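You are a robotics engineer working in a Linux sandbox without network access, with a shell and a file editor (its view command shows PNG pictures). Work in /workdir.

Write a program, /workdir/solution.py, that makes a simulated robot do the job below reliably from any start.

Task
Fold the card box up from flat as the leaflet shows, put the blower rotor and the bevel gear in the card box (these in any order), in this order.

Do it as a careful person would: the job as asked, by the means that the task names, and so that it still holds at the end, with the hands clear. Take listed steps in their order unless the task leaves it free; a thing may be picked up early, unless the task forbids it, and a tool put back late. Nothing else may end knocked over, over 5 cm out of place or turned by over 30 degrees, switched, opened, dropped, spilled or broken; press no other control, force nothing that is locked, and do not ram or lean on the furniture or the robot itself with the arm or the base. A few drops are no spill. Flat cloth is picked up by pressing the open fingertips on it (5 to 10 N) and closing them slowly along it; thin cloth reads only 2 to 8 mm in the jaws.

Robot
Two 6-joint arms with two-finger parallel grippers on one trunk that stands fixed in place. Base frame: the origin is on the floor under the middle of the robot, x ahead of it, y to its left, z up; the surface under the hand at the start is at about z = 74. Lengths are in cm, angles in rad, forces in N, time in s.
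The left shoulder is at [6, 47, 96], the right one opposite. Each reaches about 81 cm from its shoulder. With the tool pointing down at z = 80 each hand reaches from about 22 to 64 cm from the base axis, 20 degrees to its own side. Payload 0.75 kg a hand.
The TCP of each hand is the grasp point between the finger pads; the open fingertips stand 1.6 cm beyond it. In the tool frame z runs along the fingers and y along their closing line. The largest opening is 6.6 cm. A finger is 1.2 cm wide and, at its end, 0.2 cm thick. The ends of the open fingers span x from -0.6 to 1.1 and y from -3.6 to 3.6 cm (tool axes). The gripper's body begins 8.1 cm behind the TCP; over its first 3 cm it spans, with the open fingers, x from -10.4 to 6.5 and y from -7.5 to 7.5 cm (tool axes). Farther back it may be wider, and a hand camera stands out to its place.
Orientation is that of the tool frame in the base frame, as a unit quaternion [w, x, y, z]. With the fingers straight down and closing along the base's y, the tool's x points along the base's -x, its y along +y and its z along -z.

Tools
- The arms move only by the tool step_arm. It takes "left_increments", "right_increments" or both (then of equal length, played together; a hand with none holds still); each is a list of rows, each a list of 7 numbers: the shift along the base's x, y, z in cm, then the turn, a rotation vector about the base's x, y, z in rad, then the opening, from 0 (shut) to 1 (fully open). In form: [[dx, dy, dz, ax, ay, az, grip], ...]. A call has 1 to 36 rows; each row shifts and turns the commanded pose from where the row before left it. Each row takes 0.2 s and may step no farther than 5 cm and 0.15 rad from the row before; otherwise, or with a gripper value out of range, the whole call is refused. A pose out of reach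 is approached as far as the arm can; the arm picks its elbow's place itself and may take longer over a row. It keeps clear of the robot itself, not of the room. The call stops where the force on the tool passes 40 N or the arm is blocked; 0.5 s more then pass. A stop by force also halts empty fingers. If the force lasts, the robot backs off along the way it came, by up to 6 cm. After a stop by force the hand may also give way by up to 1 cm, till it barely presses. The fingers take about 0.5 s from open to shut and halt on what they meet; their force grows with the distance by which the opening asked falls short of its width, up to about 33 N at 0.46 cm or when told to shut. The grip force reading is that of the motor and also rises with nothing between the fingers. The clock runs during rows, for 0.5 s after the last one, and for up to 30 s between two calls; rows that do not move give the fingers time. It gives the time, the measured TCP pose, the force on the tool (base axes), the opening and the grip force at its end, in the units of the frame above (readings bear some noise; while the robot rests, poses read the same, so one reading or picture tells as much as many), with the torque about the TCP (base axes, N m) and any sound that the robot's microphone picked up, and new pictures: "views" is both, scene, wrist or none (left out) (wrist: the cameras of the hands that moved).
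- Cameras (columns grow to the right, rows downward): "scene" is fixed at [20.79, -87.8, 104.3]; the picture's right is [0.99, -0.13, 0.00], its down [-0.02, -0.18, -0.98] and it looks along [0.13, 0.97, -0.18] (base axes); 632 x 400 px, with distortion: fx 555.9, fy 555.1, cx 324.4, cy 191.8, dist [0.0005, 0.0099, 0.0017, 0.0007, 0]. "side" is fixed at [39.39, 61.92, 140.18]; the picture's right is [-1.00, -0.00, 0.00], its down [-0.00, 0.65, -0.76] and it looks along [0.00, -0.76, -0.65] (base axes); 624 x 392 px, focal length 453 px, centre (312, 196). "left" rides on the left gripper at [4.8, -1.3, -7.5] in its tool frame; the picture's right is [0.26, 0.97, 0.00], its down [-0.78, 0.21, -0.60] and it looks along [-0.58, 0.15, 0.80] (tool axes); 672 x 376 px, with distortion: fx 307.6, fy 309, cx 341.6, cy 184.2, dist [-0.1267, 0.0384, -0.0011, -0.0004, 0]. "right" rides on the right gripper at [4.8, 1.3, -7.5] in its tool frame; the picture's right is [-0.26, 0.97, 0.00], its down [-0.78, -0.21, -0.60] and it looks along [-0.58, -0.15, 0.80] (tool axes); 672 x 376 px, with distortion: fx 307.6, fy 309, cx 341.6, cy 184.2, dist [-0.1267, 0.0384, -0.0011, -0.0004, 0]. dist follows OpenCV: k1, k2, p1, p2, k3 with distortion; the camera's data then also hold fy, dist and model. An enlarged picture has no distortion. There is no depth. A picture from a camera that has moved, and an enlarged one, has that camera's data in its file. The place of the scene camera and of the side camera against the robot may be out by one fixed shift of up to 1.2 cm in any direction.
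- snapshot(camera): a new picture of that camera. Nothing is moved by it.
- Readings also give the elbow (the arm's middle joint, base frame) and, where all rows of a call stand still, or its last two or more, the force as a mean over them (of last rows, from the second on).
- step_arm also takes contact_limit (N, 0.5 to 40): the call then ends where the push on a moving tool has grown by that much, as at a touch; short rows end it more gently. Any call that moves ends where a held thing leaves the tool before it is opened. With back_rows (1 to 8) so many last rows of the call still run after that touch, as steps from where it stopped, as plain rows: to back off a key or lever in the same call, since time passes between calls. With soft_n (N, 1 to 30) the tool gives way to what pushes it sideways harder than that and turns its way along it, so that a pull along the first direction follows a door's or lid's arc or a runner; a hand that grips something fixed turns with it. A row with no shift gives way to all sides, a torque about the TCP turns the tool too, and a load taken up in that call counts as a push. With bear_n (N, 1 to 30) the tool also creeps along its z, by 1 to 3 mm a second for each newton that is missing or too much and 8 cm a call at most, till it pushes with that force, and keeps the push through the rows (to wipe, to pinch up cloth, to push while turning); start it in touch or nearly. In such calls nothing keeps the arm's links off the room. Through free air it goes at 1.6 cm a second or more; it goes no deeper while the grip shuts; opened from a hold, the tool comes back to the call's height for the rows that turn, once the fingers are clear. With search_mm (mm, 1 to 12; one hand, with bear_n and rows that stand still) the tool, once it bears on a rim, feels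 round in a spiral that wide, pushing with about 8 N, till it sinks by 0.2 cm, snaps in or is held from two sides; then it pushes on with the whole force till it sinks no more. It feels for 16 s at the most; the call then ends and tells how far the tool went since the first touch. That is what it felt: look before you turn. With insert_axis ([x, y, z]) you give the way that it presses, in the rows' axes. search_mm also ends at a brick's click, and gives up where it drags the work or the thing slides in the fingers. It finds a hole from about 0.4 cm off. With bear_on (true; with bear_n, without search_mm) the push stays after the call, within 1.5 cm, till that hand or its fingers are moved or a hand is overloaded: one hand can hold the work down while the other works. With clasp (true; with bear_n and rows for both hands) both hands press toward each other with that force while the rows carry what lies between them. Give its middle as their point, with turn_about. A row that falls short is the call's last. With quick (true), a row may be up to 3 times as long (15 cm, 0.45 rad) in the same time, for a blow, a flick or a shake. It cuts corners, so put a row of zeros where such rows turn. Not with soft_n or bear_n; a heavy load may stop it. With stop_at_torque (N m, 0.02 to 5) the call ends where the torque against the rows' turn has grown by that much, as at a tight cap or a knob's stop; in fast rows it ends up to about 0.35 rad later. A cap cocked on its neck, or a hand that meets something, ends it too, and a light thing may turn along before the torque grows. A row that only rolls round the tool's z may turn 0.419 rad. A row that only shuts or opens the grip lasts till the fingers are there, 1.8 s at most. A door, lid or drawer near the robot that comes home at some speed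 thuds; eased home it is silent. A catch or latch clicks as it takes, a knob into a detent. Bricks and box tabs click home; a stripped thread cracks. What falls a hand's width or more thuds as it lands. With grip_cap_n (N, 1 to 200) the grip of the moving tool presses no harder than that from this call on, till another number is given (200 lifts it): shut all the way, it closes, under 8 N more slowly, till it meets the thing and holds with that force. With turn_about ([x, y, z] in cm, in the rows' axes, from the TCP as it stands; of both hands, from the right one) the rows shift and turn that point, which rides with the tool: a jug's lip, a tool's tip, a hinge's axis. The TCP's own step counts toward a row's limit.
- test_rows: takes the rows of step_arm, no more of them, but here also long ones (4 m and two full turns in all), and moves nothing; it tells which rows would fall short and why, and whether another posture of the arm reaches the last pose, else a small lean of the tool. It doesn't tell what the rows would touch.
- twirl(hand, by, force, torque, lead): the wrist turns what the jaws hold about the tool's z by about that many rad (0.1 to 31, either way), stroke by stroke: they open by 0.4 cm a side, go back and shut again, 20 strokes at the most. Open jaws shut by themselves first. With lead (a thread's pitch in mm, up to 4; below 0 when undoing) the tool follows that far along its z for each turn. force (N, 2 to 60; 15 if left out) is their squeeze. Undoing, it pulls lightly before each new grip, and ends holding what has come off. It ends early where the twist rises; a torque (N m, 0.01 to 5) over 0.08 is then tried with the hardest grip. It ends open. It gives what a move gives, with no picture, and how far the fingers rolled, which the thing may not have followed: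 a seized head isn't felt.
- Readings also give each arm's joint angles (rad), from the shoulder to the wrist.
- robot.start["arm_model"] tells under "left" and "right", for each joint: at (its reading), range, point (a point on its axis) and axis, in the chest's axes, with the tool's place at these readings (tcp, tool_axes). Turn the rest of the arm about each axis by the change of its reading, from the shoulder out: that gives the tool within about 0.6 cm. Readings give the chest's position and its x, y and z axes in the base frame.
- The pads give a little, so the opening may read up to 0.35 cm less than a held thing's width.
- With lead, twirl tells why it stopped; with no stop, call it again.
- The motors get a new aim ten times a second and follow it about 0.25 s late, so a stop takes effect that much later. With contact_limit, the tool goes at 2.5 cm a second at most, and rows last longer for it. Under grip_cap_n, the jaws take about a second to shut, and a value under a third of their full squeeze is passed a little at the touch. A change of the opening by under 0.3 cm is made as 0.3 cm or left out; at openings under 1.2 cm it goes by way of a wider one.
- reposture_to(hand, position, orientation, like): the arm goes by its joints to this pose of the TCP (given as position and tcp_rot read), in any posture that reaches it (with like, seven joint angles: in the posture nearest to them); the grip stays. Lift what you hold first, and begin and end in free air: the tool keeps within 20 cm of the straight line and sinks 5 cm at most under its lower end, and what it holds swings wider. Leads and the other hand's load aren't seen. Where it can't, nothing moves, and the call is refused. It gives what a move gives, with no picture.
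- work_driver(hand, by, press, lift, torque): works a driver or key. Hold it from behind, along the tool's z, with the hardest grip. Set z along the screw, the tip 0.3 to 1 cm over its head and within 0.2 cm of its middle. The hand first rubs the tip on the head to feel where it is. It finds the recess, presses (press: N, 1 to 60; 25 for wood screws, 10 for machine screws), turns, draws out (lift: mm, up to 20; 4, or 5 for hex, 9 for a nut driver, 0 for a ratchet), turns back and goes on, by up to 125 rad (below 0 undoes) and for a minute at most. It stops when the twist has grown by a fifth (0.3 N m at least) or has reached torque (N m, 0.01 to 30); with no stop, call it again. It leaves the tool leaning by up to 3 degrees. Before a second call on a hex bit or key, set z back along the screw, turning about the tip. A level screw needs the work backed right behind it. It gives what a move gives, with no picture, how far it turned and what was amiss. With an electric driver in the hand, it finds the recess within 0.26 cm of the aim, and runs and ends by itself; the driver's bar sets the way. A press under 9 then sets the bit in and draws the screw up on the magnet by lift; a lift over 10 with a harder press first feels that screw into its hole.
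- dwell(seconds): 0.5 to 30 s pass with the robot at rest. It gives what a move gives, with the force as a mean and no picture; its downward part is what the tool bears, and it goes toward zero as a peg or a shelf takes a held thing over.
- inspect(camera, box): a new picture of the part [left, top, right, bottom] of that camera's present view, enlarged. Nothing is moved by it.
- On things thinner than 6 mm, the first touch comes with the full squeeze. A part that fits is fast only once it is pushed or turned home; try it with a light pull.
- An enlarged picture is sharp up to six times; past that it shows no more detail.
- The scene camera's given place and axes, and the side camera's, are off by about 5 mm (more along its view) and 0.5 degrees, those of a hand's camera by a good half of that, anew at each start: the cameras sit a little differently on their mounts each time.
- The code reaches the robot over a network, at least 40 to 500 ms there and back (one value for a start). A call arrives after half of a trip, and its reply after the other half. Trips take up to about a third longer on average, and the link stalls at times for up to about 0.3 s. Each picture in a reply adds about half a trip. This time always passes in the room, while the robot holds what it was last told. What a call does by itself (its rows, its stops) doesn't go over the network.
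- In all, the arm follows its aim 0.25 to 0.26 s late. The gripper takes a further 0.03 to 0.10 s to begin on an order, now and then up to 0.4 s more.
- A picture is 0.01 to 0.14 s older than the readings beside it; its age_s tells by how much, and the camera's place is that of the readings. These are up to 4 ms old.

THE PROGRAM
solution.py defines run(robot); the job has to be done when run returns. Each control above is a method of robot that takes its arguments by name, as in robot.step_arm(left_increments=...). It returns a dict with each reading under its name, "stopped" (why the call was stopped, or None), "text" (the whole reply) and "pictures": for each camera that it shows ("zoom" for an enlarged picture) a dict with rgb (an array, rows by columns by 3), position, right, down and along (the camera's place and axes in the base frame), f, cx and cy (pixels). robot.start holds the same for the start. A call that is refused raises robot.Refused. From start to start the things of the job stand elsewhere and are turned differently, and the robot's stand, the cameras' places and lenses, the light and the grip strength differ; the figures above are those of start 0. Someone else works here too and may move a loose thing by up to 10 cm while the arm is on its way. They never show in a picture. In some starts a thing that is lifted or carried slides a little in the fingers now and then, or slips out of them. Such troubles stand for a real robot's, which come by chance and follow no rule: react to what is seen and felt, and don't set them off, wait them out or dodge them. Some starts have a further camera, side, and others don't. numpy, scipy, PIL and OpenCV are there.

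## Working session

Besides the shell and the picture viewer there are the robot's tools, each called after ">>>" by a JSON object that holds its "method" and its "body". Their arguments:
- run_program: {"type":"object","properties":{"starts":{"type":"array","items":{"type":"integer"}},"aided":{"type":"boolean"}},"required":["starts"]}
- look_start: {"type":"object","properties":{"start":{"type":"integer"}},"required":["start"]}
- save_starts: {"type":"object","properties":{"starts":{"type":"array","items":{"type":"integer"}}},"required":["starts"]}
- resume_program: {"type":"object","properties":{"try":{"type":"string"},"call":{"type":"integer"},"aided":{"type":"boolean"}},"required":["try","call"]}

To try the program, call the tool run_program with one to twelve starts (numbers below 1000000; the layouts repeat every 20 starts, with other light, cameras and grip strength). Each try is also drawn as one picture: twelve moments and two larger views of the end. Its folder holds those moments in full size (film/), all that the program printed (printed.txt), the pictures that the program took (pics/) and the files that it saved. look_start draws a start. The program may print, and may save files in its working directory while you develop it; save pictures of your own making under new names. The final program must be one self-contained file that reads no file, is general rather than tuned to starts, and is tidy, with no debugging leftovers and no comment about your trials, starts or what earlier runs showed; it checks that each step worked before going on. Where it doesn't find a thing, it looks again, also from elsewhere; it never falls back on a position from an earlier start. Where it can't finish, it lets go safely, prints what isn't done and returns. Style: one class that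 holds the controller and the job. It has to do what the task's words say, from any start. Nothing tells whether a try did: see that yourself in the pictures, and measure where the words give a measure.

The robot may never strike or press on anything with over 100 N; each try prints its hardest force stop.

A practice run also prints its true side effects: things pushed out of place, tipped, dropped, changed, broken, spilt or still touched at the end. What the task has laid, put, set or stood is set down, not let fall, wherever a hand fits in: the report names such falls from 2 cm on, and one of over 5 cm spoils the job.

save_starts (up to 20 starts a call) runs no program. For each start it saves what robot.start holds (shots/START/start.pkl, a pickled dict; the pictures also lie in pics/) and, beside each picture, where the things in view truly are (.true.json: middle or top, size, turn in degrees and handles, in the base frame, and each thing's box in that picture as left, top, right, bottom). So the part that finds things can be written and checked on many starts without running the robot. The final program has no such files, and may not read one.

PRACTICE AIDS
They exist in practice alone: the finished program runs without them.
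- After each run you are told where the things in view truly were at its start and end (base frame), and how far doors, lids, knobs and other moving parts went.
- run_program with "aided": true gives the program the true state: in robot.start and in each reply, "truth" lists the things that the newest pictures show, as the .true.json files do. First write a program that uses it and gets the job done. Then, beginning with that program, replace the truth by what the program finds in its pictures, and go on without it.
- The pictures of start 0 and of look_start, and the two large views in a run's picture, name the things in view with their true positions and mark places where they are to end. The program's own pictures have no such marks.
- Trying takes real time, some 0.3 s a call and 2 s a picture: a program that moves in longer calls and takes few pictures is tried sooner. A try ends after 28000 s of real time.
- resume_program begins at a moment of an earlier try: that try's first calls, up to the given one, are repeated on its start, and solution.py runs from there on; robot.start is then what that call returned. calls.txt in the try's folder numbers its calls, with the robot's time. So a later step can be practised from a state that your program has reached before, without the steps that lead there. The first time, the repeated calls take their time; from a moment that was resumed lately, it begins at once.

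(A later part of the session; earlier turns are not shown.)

```bash
cd /workdir; ls; wc -l *.py; cat ctl.py
```

```text
__pycache__
cal.py
cal2.py
cal3.py
cat.py
ctl.py
ctl_old.py
dbg.py
draw.py
e1.py
e10.py
e11.py
e12.py
e13.py
e14.py
e2.py
e3.py
e4.py
e5.py
e6.py
e7.py
e8.py
e9.py
fing.py
job.py
kin.py
last.sh
lay.py
lib.py
mk.sh
mont.py
pics
rect.py
runs
shots
solution.py
start0
t1.py
t2.py
v
vis.py
    38 cal.py
    21 cal2.py
    18 cal3.py
     8 cat.py
   193 ctl.py
   140 ctl_old.py
    53 dbg.py
    14 draw.py
    19 e1.py
    23 e10.py
    16 e11.py
    19 e12.py
    26 e13.py
    36 e14.py
    30 e2.py
    27 e3.py
    30 e4.py
    24 e5.py
    12 e6.py
    10 e7.py
    24 e8.py
    23 e9.py
    46 fing.py
    47 job.py
    26 kin.py
    37 lay.py
    91 lib.py
    11 mont.py
    14 rect.py
   619 solution.py
    14 t1.py
    12 t2.py
   290 vis.py
  2011 total


DOWN = np.diag([-1.0, 1.0, -1.0])
JOINTS = [0, 1, 3, 4, 5, 6]
PLAY = np.array([4.5, 11.0, 8.5, 2.5, 2.5, 5.5]) * 1e-3
SAG = np.array([0, 0.62, 0, 0.5, 0.4, 0]) * 1e-3
GIVE = 1 / np.array([6500, 28000, 16000, 2500, 2500, 1300])
MOST_LEAD = np.array([1.1, 1.1, 1.1, 0.022, 0.022, 0.022])


class Trouble(Exception):
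    """A step did not work."""


class Control:
    def __init__(self, robot):
        self.robot = robot
        self.reading = robot.start
        self.aim, self.grip, self.offset, self.twist, self.camera, self.doubt = {}, {}, {}, {}, {}, {}
        self.push, self.sense, self.ahead = {}, {}, {}
        self.box, self.angles = np.zeros(3), np.zeros(13)
        for hand, side in zip(HANDS, (-1, 1)):
            self.aim[hand] = self.read(hand)
            self.grip[hand], self.push[hand], self.sense[hand] = 1.0, np.zeros(3), np.zeros(6)
            self.ahead[hand] = self.lead(hand, self.chain(hand, self.joints(hand))[2], DOWN)
            self.offset[hand], self.twist[hand], self.doubt[hand] = np.zeros(3), np.eye(3), (0.5, 4.0)
            view = View(robot.start["pictures"][hand])
            axes = self.read(hand)[1].T @ view.axes
            self.camera[hand] = find_mount(view, np.array([4.8, 1.3 * side, -7.5]), axes, self.opening(hand)), axes

    def note(self, *words):
        pass

    # ---- Where things are ----

    def read(self, hand):
        return np.array(self.reading[hand + "_position"], float), from_quaternion(self.reading[hand + "_tcp_rot"])

    def corrected(self, hand, pose):
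        return pose[0] + pose[1] @ TIP + self.offset[hand], self.twist[hand] @ pose[1]

    def pose(self, hand):
        """The point between the fingertips and the tool's axes, as they truly are."""
        return self.corrected(hand, self.read(hand))

    def target(self, hand):
        """The same for the pose that the hand was last sent to."""
        return self.corrected(hand, self.aim[hand])

    def opening(self, hand):
        return float(self.reading[hand + "_opening"])

    def force(self, hand):
        return np.array(self.reading[hand + "_ft_force"], float)

    def frame(self):
        return turn(EZ, self.box[2])

    def world(self, point):
        return self.frame() @ np.asarray(point, float) + [self.box[0], self.box[1], TABLE]

    def local(self, point):
        return self.frame().T @ (point - [self.box[0], self.box[1], TABLE])

    # ---- Moving ----

    def joints(self, hand):
        return np.array(self.reading[hand + "_joint angles"], float)[JOINTS]

    def chain(self, hand, joints):
        """The TCP, the tool's axes and the Jacobian at these joint angles."""
        model = self.robot.start["arm_model"][hand]
        rotation, shift = np.array(self.reading["chest axes"]).T, np.array(self.reading["chest position"], float)
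        points, axes = [], []
        for k, angle in zip(JOINTS, joints):
            point, axis = np.array(model["point"][k]), unit(model["axis"][k])
            points.append(rotation @ point + shift)
            axes.append(rotation @ axis)
            r = from_rotvec(axis * (angle - model["at"][k]))
            shift, rotation = shift + rotation @ (point - r @ point), rotation @ r
        position = rotation @ model["tcp"] + shift
        return position, rotation @ np.transpose(model["tool_axes"]), np.c_[np.cross(axes, position - points), axes].T

    def solve(self, hand, joints, position, axes, rounds=2):
        for _ in range(rounds):
            now, now_axes, jacobian = self.chain(hand, joints)
            weighted = jacobian * [[1], [1], [1], [20], [20], [20]]
            miss = np.r_[position - now, 20 * rotvec(axes @ now_axes.T)]
            joints = joints + np.clip(np.linalg.solve(weighted.T @ weighted + 0.5 * np.eye(6), weighted.T @ miss), -0.4, 0.4)
        return joints, jacobian

    def reaches(self, hand, point, axes, margin=0.04):
        """Whether the arm can take this pose with its joints inside their ranges and the elbow still bent."""
        axes = self.twist[hand].T @ axes
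        position = point - self.offset[hand] - axes @ TIP
        joints, (start, start_axes) = self.joints(hand), self.read(hand)
        swing = rotvec(axes @ start_axes.T)
        for t in np.linspace(0.2, 1, 5):
            joints, _ = self.solve(hand, joints, start + (position - start) * t, from_rotvec(swing * t) @ start_axes, 3)
        low, high = np.array(self.robot.start["arm_model"][hand]["range"])[JOINTS].T
        return (np.linalg.norm(self.chain(hand, joints)[0] - position) < 0.1
                and (joints > low + margin).all() and (joints < high - margin).all())

    def lead(self, hand, jacobian, axes):
        """How far the command must lie from a pose, given the joints' friction and sag and the wanted push."""
        load = jacobian.T @ np.r_[self.push[hand], np.cross(axes @ TIP, self.push[hand])]
        return jacobian @ (PLAY * self.sense[hand] + SAG * jacobian[2] + GIVE * load)

    def rows(self, hand, path):
        """Command rows that take a hand along a list of (TCP, tool axes, grip, push)."""
        position, axes = self.aim[hand]
        joints, _ = self.solve(hand, self.joints(hand), position, axes)
        rows = []
        for next_position, next_axes, self.grip[hand], self.push[hand] in path:
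            before, (joints, jacobian) = joints, self.solve(hand, joints, next_position, next_axes)
            self.sense[hand] = np.clip(self.sense[hand] + (joints - before) / 0.0015, -1, 1)
            lead = self.ahead[hand] + np.clip(self.lead(hand, jacobian, next_axes) - self.ahead[hand], -MOST_LEAD, MOST_LEAD)
            swing = from_rotvec(lead[3:]) @ next_axes @ axes.T @ from_rotvec(-self.ahead[hand][3:])
            shift = next_position - position + lead[:3] - self.ahead[hand][:3]
            rows.append([*map(float, shift), *map(float, rotvec(swing)), self.grip[hand]])
            position, axes, self.ahead[hand] = next_position, next_axes, lead
        self.aim[hand] = position, axes
        return rows

    def move(self, speed=3.0, spin=0.11, rebase=True, **ways):
        """Send hands through lists of (fingertip point, tool axes, grip, push); None or nothing keeps what was."""
        options = {k: ways.pop(k) for k in list(ways) if k not in HANDS}
        paths = {hand: [] for hand in ways}
        state = {hand: (*self.target(hand), self.grip[hand], self.push[hand]) for hand in ways}
        for leg in range(max(map(len, ways.values()))):
            goals = {hand: [old if new is None else new for old, new in itertools.zip_longest(state[hand], way[min(leg, len(way) - 1)])]
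                     for hand, way in ways.items()}
            swings = {hand: rotvec(goals[hand][1] @ state[hand][1].T) for hand in ways}
            count = max(math.ceil(max(np.linalg.norm(goals[hand][0] - state[hand][0]) / speed, np.linalg.norm(swings[hand]) / spin,
                                      np.linalg.norm(goals[hand][3] - state[hand][3]) / 6, 1)) for hand in ways)
            for hand, t in itertools.product(ways, np.arange(1, count + 1) / count):
                (point, axes, _, push), goal = state[hand], goals[hand]
                axes = self.twist[hand].T @ from_rotvec(swings[hand] * t) @ axes
                position = point + (goal[0] - point) * t - self.offset[hand] - axes @ TIP
                paths[hand].append((position, axes, float(np.clip(goal[2], 0, 1)), push + (goal[3] - push) * t))
            state = goals
        for first in range(0, max(map(len, paths.values())), 36):
            rows = {hand + "_increments": self.rows(hand, path[first:first + 36]) for hand, path in paths.items()}
            self.reading = self.robot.step_arm(**rows, **options)
            self.heard(self.reading)
            done = not self.reading["stopped"] and "out of reach" not in self.reading["text"]
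            if not done:
                break
        if rebase or not done:
            for hand in ways:
                self.aim[hand] = self.read(hand)
        return done

    def heard(self, reply):
        pass

    def go(self, hand, point=None, axes=None, grip=None, push=None, **options):
        return self.move(**{hand: [(point, axes, grip, push)]}, **options)

    def nudge(self, hand, shift, **options):
        return self.go(hand, self.target(hand)[0] + shift, **options)

    def settle(self, hand, point, axes, tolerance=0.15, tries=3):
        """Go to a pose in free air, and correct what is left."""
        for _ in range(tries):
            now, now_axes = self.pose(hand)
            if np.linalg.norm(point - now) < tolerance and np.linalg.norm(rotvec(axes @ now_axes.T)) < 0.01:
                return
            self.go(hand, point, axes)

    # ---- Looking ----

    def hand_view(self, hand, picture=None):
        view = View(picture or self.robot.snapshot(camera=hand)["pictures"][hand])
        point, axes = self.pose(hand)
        view.mount(hand, point - axes @ TIP, axes, *self.camera[hand], self.opening(hand))
        return view

    def look(self, hand, box_sd=(0.5, 0.5, 2), loose=None):
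        """Update the box's pose, the loose hinges' angles and the hand's own error from its camera."""
        view = self.hand_view(hand)
        point, axes = view.pivot.copy(), view.axes.copy()
        angle_sd = np.zeros(13)
        for hinge, sd in (loose or {}).items():
            angle_sd[hinge] = sd
        self.before_fit(view, box_sd, angle_sd)
        self.box, self.angles, spread, share, count = fit_box(
            [view], self.box, self.angles, box_sd, angle_sd, [self.doubt[hand]], (40, 30, 20, 14, 10, 6, 4, 3))
        self.offset[hand] = self.offset[hand] + view.pivot - point
        self.twist[hand] = view.axes @ axes.T @ self.twist[hand]
        self.doubt[hand] = (0.3, 1.0)
        self.after_fit(view, share, count)
        return share, count
```

```bash
cd /workdir; cat vis.py; cat job.py dbg.py mk.sh last.sh e14.py
```

```text
import itertools
import math

import cv2
import numpy as np
from scipy.ndimage import map_coordinates
from scipy.spatial.transform import Rotation

TABLE = 74.0
HALF_CARD = 0.15
TIP = np.array([0.37, 0.0, 1.6])
OPEN = 6.6
HANDS = ("left", "right")
EX, EY, EZ = np.eye(3)


def turn(axis, degrees):
    return Rotation.from_rotvec(np.multiply(axis, math.radians(degrees))).as_matrix()


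def rotvec(matrix):
    return Rotation.from_matrix(matrix).as_rotvec()


def from_rotvec(vector):
    return Rotation.from_rotvec(vector).as_matrix()


def from_quaternion(q):
    return Rotation.from_quat([q[1], q[2], q[3], q[0]]).as_matrix()


def unit(v):
    v = np.asarray(v, float)
    return v / np.maximum(np.linalg.norm(v, axis=-1, keepdims=True), 1e-9)


# ---- The blank. Its frame: x across, y along, z up from the table. ----

def wall(side):
    return 1 + (side > 0)


def ear(side, end):
    return 3 + 2 * (side > 0) + (end > 0)


def outer(end):
    return 7 + 3 * (end > 0)


def build_panels():
    """Each panel: parent, hinge point, hinge axis, convex outline, which edges are cut."""
    panels = [None] * 13

    def add(index, parent, pivot, axis, outline, cut, sx=1, sy=1):
        points = np.array([(x * sx, y * sy, HALF_CARD) for x, y in outline])
        panels[index] = (parent, np.array([*pivot, HALF_CARD]), np.array(axis, float), points, cut)

    add(0, -1, (0, 0), EZ, [(-6.65, -10.8), (6.65, -10.8), (6.65, 10.8), (-6.65, 10.8)], ())
    for s in (-1, 1):
        add(wall(s), 0, (6.65 * s, 0), -s * EY, [(6.65, -10.5), (12.9, -10.5), (12.9, 10.5), (6.65, 10.5)], (1,), s)
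        for e in (-1, 1):
            outline = [(6.95, 10.5), (12.72, 10.5), (12.45, 14.2), (11.15, 16.63), (7.3, 16.63), (6.95, 16.3)]
            add(ear(s, e), wall(s), (0, 10.5 * e), e * EX, outline, (1, 2, 3, 4, 5), s, e)
        strips = ((10.8, 17.1, 6.73, 6.73), (17.1, 17.8, 6.33, 6.3), (17.8, 23.77, 6.3, 6.02))
        for k, (near, far, w0, w1) in enumerate(strips):
            add(outer(s) + k, outer(s) + k - 1 if k else 0, (0, near * s), s * EX,
                [(-w0, near), (w0, near), (w1, far), (-w1, far)], (1, 2, 3) if k == 2 else (1, 3), 1, s)
    return panels


PANELS = build_panels()
SLOTS = [np.array([3.47 * s, 10.155 * e]) for s in (-1, 1) for e in (-1, 1)]
SLOT_HALF = np.array([1.39, 0.225])


def build_outline():
    """Bounding planes of every panel, and points spread along all their edges."""
    planes, rim = [], []
    for index, (_, _, _, points, cut) in enumerate(PANELS):
        rows = [(*EZ, 2 * HALF_CARD, 1), (*-EZ, 0, 1)]
        for k, (a, b) in enumerate(zip(points, np.roll(points, -1, 0))):
            along = unit(b - a)
            out = np.cross(along, EZ)
            out *= np.sign(out @ (a - points.mean(0)))
            rows.append((*out, out @ a + (0 if k in cut else 0.1), 2 if k in cut else 1))
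            count = int(np.linalg.norm(b - a) / 0.55)
            for t in (np.arange(count) + 0.5) / max(count, 1):
                p = a + (b - a) * t
                if not (abs(p[1]) > 23.7 and 1.9 < abs(p[0]) < 5):
                    rim += [(index, *(p + face * HALF_CARD * EZ), *along) for face in (-1, 1)]
        planes.append(np.array(rows))
    for slot in SLOTS:
        for s in (-1, 1):
            rim += [(0, slot[0] + x, slot[1] + s * SLOT_HALF[1], 2 * HALF_CARD, *EX) for x in (-0.9, -0.3, 0.3, 0.9)]
            rim.append((0, slot[0] + s * SLOT_HALF[0], slot[1], 2 * HALF_CARD, *EY))
    rim = np.array(rim)
    return planes, rim[:, 0].astype(int), rim[:, 1:4], rim[:, 4:]


PLANES, RIM_PANEL, RIM_POINT, RIM_ALONG = build_outline()
CARRIES = np.eye(13, dtype=bool)
for _child in range(1, 13):
    CARRIES[:, _child] |= CARRIES[:, PANELS[_child][0]]


def place_panels(box, angles):
    """Rotation and shift of each panel for a box pose (x, y, heading) and hinge angles, in degrees."""
    rotations, shifts = [turn(EZ, box[2])], [np.array([box[0], box[1], TABLE])]
    for (parent, pivot, axis, _, _), angle in zip(PANELS[1:], angles[1:]):
        r = turn(axis, angle)
        shifts.append(shifts[parent] + rotations[parent] @ (pivot - r @ pivot))
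        rotations.append(rotations[parent] @ r)
    return np.array(rotations), np.array(shifts)


def cast(placed, eye, rays):
    """What each ray meets first (0 nothing, 1 a card face, 2 a cut edge), and how far along it."""
    label, depth = np.zeros(len(rays), int), np.full(len(rays), np.inf)
    for index, (r, t, planes) in enumerate(zip(*placed, PLANES)):
        start, way = (eye - t) @ r, rays @ r
        slope = way @ planes[:, :3].T
        reach = (planes[:, 3] - planes[:, :3] @ start) / np.where(abs(slope) < 1e-9, 1e-9, slope)
        entries = np.where(slope < 0, reach, -np.inf)
        enter, leave = entries.max(1), np.where(slope >= 0, reach, np.inf).min(1)
        hit = (enter < leave) & (enter > 0) & (enter < depth)
        if index == 0:
            spot = (start + way * np.where(hit, enter, 0)[:, None])[:, :2]
            hit &= ~(abs(abs(spot) - SLOTS[-1]) < SLOT_HALF).all(1)
        label[hit], depth[hit] = planes[entries.argmax(1), 4][hit], enter[hit]
    return label, depth


# ---- Pictures ----

def finger_edges(opening):
    edges = []
    for s in (-1, 1):
        y = s * opening / 2
        edges += [((-0.12, y, 1.6), (0.86, y, 1.6)), ((-0.12, y, 1.6), (-1.27, y + 0.28 * s, -1.9)),
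                  ((0.86, y + 0.08 * s, 1.6), (1.49, y + 1.31 * s, -1.4))]
    return np.array(edges)


def sample(image, points):
    return map_coordinates(image, [points[..., 1], points[..., 0]], order=1, mode="nearest")


class View:
    """An undistorted picture with its camera."""

    def __init__(self, picture):
        self.K = np.array([[picture["f"], 0, picture["cx"]],
                           [0, picture.get("fy", picture["f"]), picture["cy"]], [0, 0, 1.0]])
        rgb = np.ascontiguousarray(picture["rgb"], np.uint8)
        if picture.get("dist") is not None:
            rgb = cv2.undistort(rgb, self.K, np.array(picture["dist"], float))
        self.rgb = cv2.GaussianBlur(rgb.astype(np.float32), (0, 0), 0.7)
        self.eye = np.array(picture["position"], float)
        u, _, vt = np.linalg.svd(np.c_[picture["right"], picture["down"], picture["along"]])
        self.axes = u @ vt
        self.pivot, self.hand = self.eye, None
        self.valid = np.zeros(rgb.shape[:2], np.uint8)
        self.valid[2:-2, 2:-2] = 1
        red, green, blue = self.rgb.transpose(2, 0, 1)
        self.warm = np.maximum(red - blue, 0)
        self.tint = (red - blue) / (red + blue + 12)
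        self.light = self.rgb.mean(2)
        self.card = (self.tint > 0.19) & (red > 45) & (green > 0.62 * red) & (green < 0.95 * red)
        self.bare = (self.tint < 0.16) & (self.light > 50)

    def project(self, points):
        q = (points - self.eye) @ self.axes @ self.K.T
        return q[..., :2] / np.maximum(q[..., 2:], 1e-3)

    def rays(self, pixels):
        return np.concatenate([pixels, np.ones_like(pixels[..., :1])], -1) @ (self.axes @ np.linalg.inv(self.K)).T

    def usable(self, pixels):
        u, v = np.round(np.clip(pixels, -1, 1e4)).astype(int).T
        height, width = self.valid.shape
        return self.valid[np.clip(v, 0, height - 1), np.clip(u, 0, width - 1)].T > 0

    def shift(self, offset, rotation):
        r = from_rotvec(rotation)
        self.eye, self.axes = self.pivot + offset + r @ (self.eye - self.pivot), r @ self.axes
        self.pivot = self.pivot + offset

    def mount(self, hand, position, rotation, eye, axes, opening):
        """Put the camera on a hand at this pose, and blank out that hand's fingers."""
        self.eye, self.axes = eye, axes
        for s in (-1, 1):
            corners = [(x, s * (opening / 2 + y), z) for x, y, z in
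                       ((-0.2, 0, 1.65), (0.95, 0, 1.65), (0.95, 0.2, 1.65), (-2.2, 0.2, -4.5), (2.25, 0.2, -4.5),
                        (2.25, 2.75, -4.5), (1.6, 1.5, -1.4), (0, 4.5, -4.5), (-2.4, 0.2, -7), (1.5, 0.2, -7), (1, 5, -7))]
            hull = cv2.convexHull(np.int32(np.clip(self.project(np.array(corners)), -5000, 5000)))
            cv2.fillConvexPoly(self.valid, hull, 0)
            cv2.polylines(self.valid, [hull], True, 0, 5)
        self.hand, self.pivot = hand, position + rotation @ TIP
        self.eye, self.axes = position + rotation @ eye, rotation @ axes


def find_mount(view, eye, axes, opening):
    """The hand camera's true place in the tool frame, from where the fingertips show."""
    light = cv2.GaussianBlur(np.minimum(view.rgb.max(2), 110), (0, 0), 0.7)
    grid = np.array(list(itertools.product(range(-6, 7), repeat=3)))
    for step in (0.12, 0.025):
        eyes = eye + grid * step
        q = (finger_edges(opening) - eyes[:, None, None]) @ axes @ view.K.T
        q = q[..., :2] / q[..., 2:]
        a, b = q[:, :, 0], q[:, :, 1]
        normal = unit((b - a)[..., ::-1] * [1, -1])
        middle = q.reshape(len(eyes), 2, 6, 2).mean(2).repeat(3, 1)
        normal = 1.2 * (normal * np.sign((((a + b) / 2 - middle) * normal).sum(-1, keepdims=True)))[:, :, None]
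        points = a[:, :, None] + (b - a)[:, :, None] * np.linspace(0.1, 0.9, 8)[:, None]
        eye = eyes[(sample(light, points + normal) - sample(light, points - normal)).mean((1, 2)).argmax()]
    return eye


def match_edges(view, placed, radius):
    """Pair the model's visible card borders with borders in the picture, up to `radius` pixels away."""
    r, t = placed[0][RIM_PANEL], placed[1][RIM_PANEL]
    points = np.einsum("nij,nj->ni", r, RIM_POINT) + t
    pixels = view.project(points)
    along = unit(view.project(points + 0.05 * np.einsum("nij,nj->ni", r, RIM_ALONG)) - pixels)
    keep = np.flatnonzero(view.usable(pixels) & ((points - view.eye) @ view.axes[:, 2] > 3))
    points, pixels, along = points[keep], pixels[keep], along[keep]
    normal = along[:, ::-1] * [1, -1]
    seen = cast(placed, view.eye, points - view.eye)[1] > 1 - 0.25 / np.linalg.norm(points - view.eye, axis=1)
    sides = np.array([cast(placed, view.eye, view.rays(pixels + d * normal))[0] == 1 for d in (-2, -0.4, 0.4, 1.1, 2, -1.1)])
    ahead, behind = sides[[2, 3, 4]], sides[[1, 5, 0]]
    forward, backward = behind.all(0) & ~ahead[:2].any(0), ahead.all(0) & ~behind[:2].any(0)
    normal[backward] *= -1
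    chosen = seen & (forward | backward)
    keep, points, pixels, along, normal = keep[chosen], points[chosen], pixels[chosen], along[chosen], normal[chosen]
    steps = np.arange(-radius - 3, radius + 3.1, 0.5)
    line = pixels[:, None] + normal[:, None] * steps[:, None]
    warm, tint = (sum(sample(image, line + k * along[:, None]) for k in (-2, 0, 2)) / 3 for image in (view.warm, view.tint))
    inside, beyond = (warm[:, 2:-10] + warm[:, 4:-8]) / 2, (warm[:, 8:-4] + warm[:, 9:-3]) / 2
    usable = view.usable(line)
    strength = (inside - beyond) / (inside + beyond + 15) * (tint[:, 2:-10] > 0.18) * usable[:, :-12] * usable[:, 12:]
    steps = steps[6:-6]
    slope = (warm[:, 5:-7] - warm[:, 7:-5]) / (inside + beyond + 15)
    score = np.where(strength > 0.12, np.minimum(strength, 0.3) + slope, 0) * np.exp(-0.5 * (steps / radius) ** 2)
    best = score.argmax(1) if len(score) else np.zeros(0, int)
    found = score[np.arange(len(best)), best] > 0
    return RIM_PANEL[keep], points, normal, steps[best], found


def fit_box(views, box, angles, box_sd, angle_sd, view_sd, radii=(16, 10, 6, 4, 3)):
    """Refine box pose, hinge angles and camera poses from the card's borders. The views are shifted in place.

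    Returns the pose, the angles, the angles' uncertainty, the share of borders that fit and their number.
    """
    box, angles = np.array(box, float), np.array(angles, float)
    sd = np.concatenate([box_sd, angle_sd[1:]] + [np.repeat(s, 3) for s in view_sd]).astype(float)
    moved = np.zeros(len(sd))
    for radius in radii:
        placed = place_panels(box, angles)
        jacobians, errors, expected = [], [], 0
        for k, view in enumerate(views):
            panel, points, normal, error, found = match_edges(view, placed, radius)
            expected += len(found)
            panel, points, normal, error = panel[found], points[found], normal[found], error[found]
            pixels = view.project(points)
            pull = np.stack([((view.project(points + 0.01 * e) - pixels) * normal).sum(1) / 0.01 for e in np.eye(3)], 1)
            jacobian = np.zeros((len(points), len(sd)))
            jacobian[:, :2] = pull[:, :2]
            for j, (_, pivot, axis, _, _) in enumerate(PANELS):
                lever = points - (placed[0][j] @ pivot + placed[1][j])
                jacobian[:, 2 + j] = np.cross(lever, pull) @ (placed[0][j] @ axis) * CARRIES[j, panel] * math.radians(1)
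            jacobian[:, 15 + 6 * k:21 + 6 * k] = -np.c_[pull, np.cross(points - view.pivot, pull) * math.radians(1)]
            jacobians.append(jacobian * sd)
            errors.append(error)
        jacobian, error = np.vstack(jacobians), np.concatenate(errors)
        step = np.zeros(len(sd))
        for scale in (radius, radius / 2, radius / 3.5, radius / 3.5):
            weight = 1 / (1 + ((error - jacobian @ step) / scale) ** 2) ** 2 / (3 + radius / 2)
            normal_matrix = jacobian.T @ (jacobian * weight[:, None]) + np.eye(len(sd))
            step = np.linalg.solve(normal_matrix, jacobian.T @ (weight * error) - moved)
        moved += step
        change = step * sd
        box += change[:3]
        angles[1:] += change[3:15]
        for k, view in enumerate(views):
            view.shift(change[15 + 6 * k:18 + 6 * k], np.radians(change[18 + 6 * k:21 + 6 * k]))
    good = int((abs(error - jacobian @ step) < 1.5).sum())
    spread = np.sqrt(np.diag(np.linalg.inv(normal_matrix))) * sd
    return box, angles, spread[2:15], good / max(expected, 1), good


class Job(Dbg):
    def tool(self, yaw=0.0, lean_x=0.0, lean_y=0.0):
        """Tool axes: fingers down, turned by yaw, the wrist tipped toward the box's +x and +y."""
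        return self.frame() @ turn(EY, lean_x) @ turn(EX, -lean_y) @ turn(EZ, yaw) @ DOWN

    def prise(self, hand, hinge, index, out, length, yaw, cap):
        out, hinge = np.array(out, float), np.array([*hinge, HALF_CARD])
        axis = self.frame() @ np.cross(out, EZ)
        axes = turn(axis, -3.2) @ self.tool(yaw)
        spot = hinge + out * (length + 0.3 - OPEN / 2)
        self.go(hand, self.world(spot + 6 * EZ), axes, 1)
        self.look(hand, (0.5, 0.5, 2), {index: 3})
        self.go(hand, self.world(spot + 2.2 * EZ), axes)
        self.look(hand, (0.2, 0.2, 0.5))
        self.settle(hand, self.world(spot + 0.7 * EZ), axes, 0.1)
        self.show(hand, 'above')
        self.move(**{hand: [(self.world(spot), axes), (None, None, None, -20 * EZ)]})
        self.show(hand, 'down')
        point, axes = self.target(hand)
        opening = OPEN
        for step in range(7):
            opening -= 0.31
            axes = turn(axis, 0.3) @ axes
            self.go(hand, point, axes, opening / OPEN, grip_cap_n=cap, rebase=False)
            self.show(hand, step)
            if self.reading[hand + "_grasp_force"] > 6 and self.opening(hand) > opening + 0.08:
                break
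        pivot, grip = self.world(hinge), (self.opening(hand) - 0.7) / OPEN
        arc = [(pivot + turn(axis, a) @ (point - pivot), turn(axis, a) @ axes, grip) for a in np.arange(6, 50, 6)]
        self.move(**{hand: [pose for pose in arc if self.reaches(hand, *pose[:2])]})
        self.show(hand, 'up')
        self.move(**{hand: [(None, None, 1, np.zeros(3)), (None, None, 1), (self.target(hand)[0] + 2 * EZ + self.frame() @ out * 0.5, None, 1)]}, grip_cap_n=200)
        self.go(hand, self.world(spot + 7 * EZ), self.tool(yaw))
        self.angles[index] = 12
        self.look(hand, (1.5, 1.5, 3), {index: 10})
        self.show(hand, 'rel')

    def hold(self, hand, spot, axes, newtons=16):
        self.go(hand, self.world([*spot, 10]), axes, 0)
        self.go(hand, self.world([*spot, 1.5]))
        self.move(**{hand: [(self.world([*spot, 0.4]),), (None, None, None, -newtons * EZ)]})
        self.show(hand, 'hold')

    def leave(self, hand, height=9):
        self.move(**{hand: [(None, None, None, np.zeros(3)), (self.target(hand)[0] + height * EZ,)]})


import pickle, traceback
np.set_printoptions(precision=2,suppress=True,linewidth=200)
_log=open('log.txt','w')
def log(*a):
    _log.write(' '.join(('%.2f'%b if isinstance(b,float) else str(b)) for b in a)+'\n'); _log.flush()
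NAMES=['card box','front wall','back wall','right front ear','left front ear','right back ear','left back ear','right outer wall','right wall top','right inner wall','left outer wall','left wall top','left inner wall']
SHORT='b F B rf lf rb lb Ro Rt Ri Lo Lt Li'.split()
def overlay(view,box,angles,radius=3):
    im=np.clip(255*(view.rgb[:,:,::-1]/255.)**.7,0,255).astype(np.uint8).copy()
    panel,points,normal,err,found=match_edges(view,place_panels(box,angles),radius)
    for p,e,f in zip(view.project(points),err,found):
        cv2.circle(im,tuple(np.int32(p*8)),8,(0,200,0) if f and abs(e)<1.5 else (0,255,255) if f else (0,0,255),-1,cv2.LINE_AA,3)
    return im
class Dbg(Control):
    def __init__(s,robot):
        s.T={}; s.n=0; s.heard(robot.start); Control.__init__(s,robot)
    def heard(s,r):
        for t in r.get('truth') or []: s.T[t['name'].replace('card box ','')]=t
        odd=[l for l in r['text'].split('\n') if l and not l.startswith(('time_s','left_','right_','chest','left joints','right joints','stops so far')) and 'it has an f' not in l]
        if odd and r is not getattr(getattr(s,'robot',None),'start',r): log('  #',odd)
    def note(s,*w): log(*w)
    def tbox(s): b=s.T['card box']; return np.array([*b['centre'][:2],b['yaw']+90])
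    def tang(s): return np.array([0]+[s.T[n]['now'] if n in s.T else np.nan for n in NAMES[1:]])
    def cheat(s,box=True):
        if box: s.box=s.tbox()
        a=s.tang(); s.angles=np.where(np.isnan(a),s.angles,a)
    def ang(s):
        if not s.T: return ''
        return ' '.join(f'{n}{a:.0f}' for n,a in zip(SHORT,s.tang()) if abs(a)>=.5)+f" box{s.tbox()} t{s.T['card box']['tilt']}"
    def show(s,h,tag=''):
        p,R=s.pose(h); z=s.frame().T@R[:,2]
        log(tag,f"t{s.reading['time_s']:.0f}",h[0],s.local(p),'lean %.1f %.1f'%tuple(np.degrees(np.arctan2(-z[:2],-z[2]))),'F',(s.frame().T@s.force(h)).round(),'op %.1f/%.0f'%(s.opening(h),s.reading[h+'_grasp_force']),'|',s.ang())
    def before_fit(s,view,box_sd,angle_sd):
        s.n+=1
        pickle.dump(dict(K=view.K,eye=view.eye,axes=view.axes,pivot=view.pivot,hand=view.hand,rgb=view.rgb.astype(np.uint8),valid=view.valid,box=s.box,angles=s.angles,box_sd=box_sd,angle_sd=angle_sd,truth=(s.tbox(),s.tang()) if s.T else None),open(f'look{s.n:03d}.pkl','wb'))
    def after_fit(s,view,share,count):
        h=view.hand
        log(f' look{s.n}',h[0],'%.2f'%share,count,'box',s.box,'d',s.offset[h],'w',np.degrees(rotvec(s.twist[h])).round(1),' '.join(f'{n}{a:.0f}' for n,a in zip(SHORT,s.angles) if abs(a)>=.5))
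        cv2.imwrite(f'fit{s.n:03d}.jpg',overlay(view,s.box,s.angles))
    def zoom(s,cam,p,r=12):
        c=s.robot.start['pictures'].get(cam) or CAMS[cam]
        d=np.array(p)-c['position']; z=d@c['along']; u=c['cx']+c['f']*(d@c['right'])/z; v=c['cy']+c['f']*(d@c['down'])/z
        H,W=c['rgb'].shape[:2]; h=min(c['f']*r/z,H/2-1); w=h*W/H; u=np.clip(u,w,W-w); v=np.clip(v,h,H-h)
        q=s.robot.inspect(camera=cam,box=[int(u-w),int(v-h),int(u+w),int(v+h)]); s.heard(q); s.n+=1
        cv2.imwrite(f'fit{s.n:03d}.jpg',np.clip(255*(q['pictures']['zoom']['rgb'][:,:,::-1]/255.)**.7,0,255).astype(np.uint8))
    def hz(s,h,box=(150,60,560,290)):
        q=s.robot.inspect(camera=h,box=list(box)); s.heard(q); s.n+=1
        cv2.imwrite(f'fit{s.n:03d}.jpg',np.clip(255*(q['pictures']['zoom']['rgb'][:,:,::-1]/255.)**.6,0,255).astype(np.uint8))
def run(robot):
    try: run_(robot)
    except Exception: log(traceback.format_exc()[-700:])
#!/bin/bash
cd /workdir; cat vis.py ctl.py dbg.py $@ > solution.py; python3 -m py_compile solution.py; date
#!/bin/bash
# last.sh [cols] [scale] [picture numbers...]
cd /workdir; date; d=${D:-$(ls -d runs/* | tail -1)}; echo $d; cat $d/log.txt | cut -c1-220 | tail -${N:-90}
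python3 - $d $@ <<'P'
import sys,glob,cv2,numpy as np
from draw import sheet
d=sys.argv[1]; n=int(sys.argv[2]) if len(sys.argv)>2 else 2; sc=float(sys.argv[3]) if len(sys.argv)>3 else 1
fs=sorted(glob.glob(d+'/fit*.jpg'))
if len(sys.argv)>4: fs=[f for f in fs if int(f[-7:-4]) in map(int,sys.argv[4:])]
ims=[cv2.putText(cv2.imread(f),f[-7:-4],(3,20),0,.7,(255,255,0),2) for f in fs[-12:]]
sheet(ims or [np.zeros((9,9,3),np.uint8)],n,scale=sc)
P
def lift(x,h,hinge,out,length,axes,index,push=7,top=60,down=4,fast=6):
    W=x.world; out=np.array(out,float); hinge=np.array([*hinge,HALF_CARD]); o=x.frame()@out
    def O(): 
        y=axes[:,1]; return -y*np.sign(y@o)*OPEN/2
    def P(r,z): return W(hinge+out*r+(z-HALF_CARD)*EZ)+O()
    x.go(h,P(length+.5,6),axes,1); x.look(h,(.7,.7,2),{index:3})
    x.go(h,P(length+.5,2.2),axes); x.look(h,(.2,.2,.5))
    x.settle(h,P(length+.45,.6),axes)
    x.move(**{h:[(P(length+.45,0),axes),(None,None,None,-down*EZ),(P(length,0),None,None,-down*EZ-push*o),(None,)]},rebase=False)
    x.show(h,'edge'); log('  r',(x.local(x.pose(h)[0]-O())-hinge)@out)
    arc=[(P(length*math.cos(a),length*math.sin(a)),None,None,-push*(o*math.cos(a)+EZ*math.sin(a))) for a in np.radians([2,5,9,*np.arange(14,top+1,fast)])]
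    x.move(**{h:arc},rebase=False); x.show(h,'up'); x.zoom('scene',W([0,0,3]),14)
    x.move(**{h:[(None,None,None,np.zeros(3)),(P(length+1.5,length+1),)]}); x.show(h,'rel')
    x.angles[index]=25; x.look(h,(.7,.7,2),{index:15})
    return P
def run_(robot):
    x=Job(robot); x.cheat(); h='left'; W=x.world
    x.go(h,W([0,8,12]),x.tool(90))
    for s in (1,-1):
        x.hold('right',(-2.5*s,-7),x.tool(-90,0,-32),24)
        for k in range(2):
            P=lift(x,h,(6.65*s,2.5),(s,0,0),6.25,x.tool(90,6*s,0),wall(s))
            if x.tang()[wall(s)]>12: break
        x.cheat(); a0=x.angles[wall(s)]
        if a0<8: return
        x.go(h,P(7,1.5)); x.go(h,P(6.25*math.cos(math.radians(a0))+.3,.7)); x.show(h,'start')
        drop=6.25*math.sin(math.radians(a0))-.7
        way=[P(6.25*math.cos(math.radians(a))-.5,6.25*math.sin(math.radians(a))-drop) for a in np.linspace(a0,62,6)]
        x.move(speed=1,left=[(p,) for p in way]); x.show(h,'62')
        x.go(h,P(-3,3.9),speed=1.5); x.show(h,'over'); x.zoom('scene',W([0,0,3]),14)
        for z in (2.5,1.5,1,.6):
            x.go(h,P(-4.2,z),speed=1.5); x.show(h,z)
            if x.force(h)[2]>12: break
        x.zoom('scene',W([0,0,3]),14)
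        x.move(left=[(P(-3.5,4),),(P(0,9),),(P(2,11),)]); x.show(h,'rel')
        x.leave('right'); x.cheat(); x.look(h,(.5,.5,2),{wall(s):10})
```

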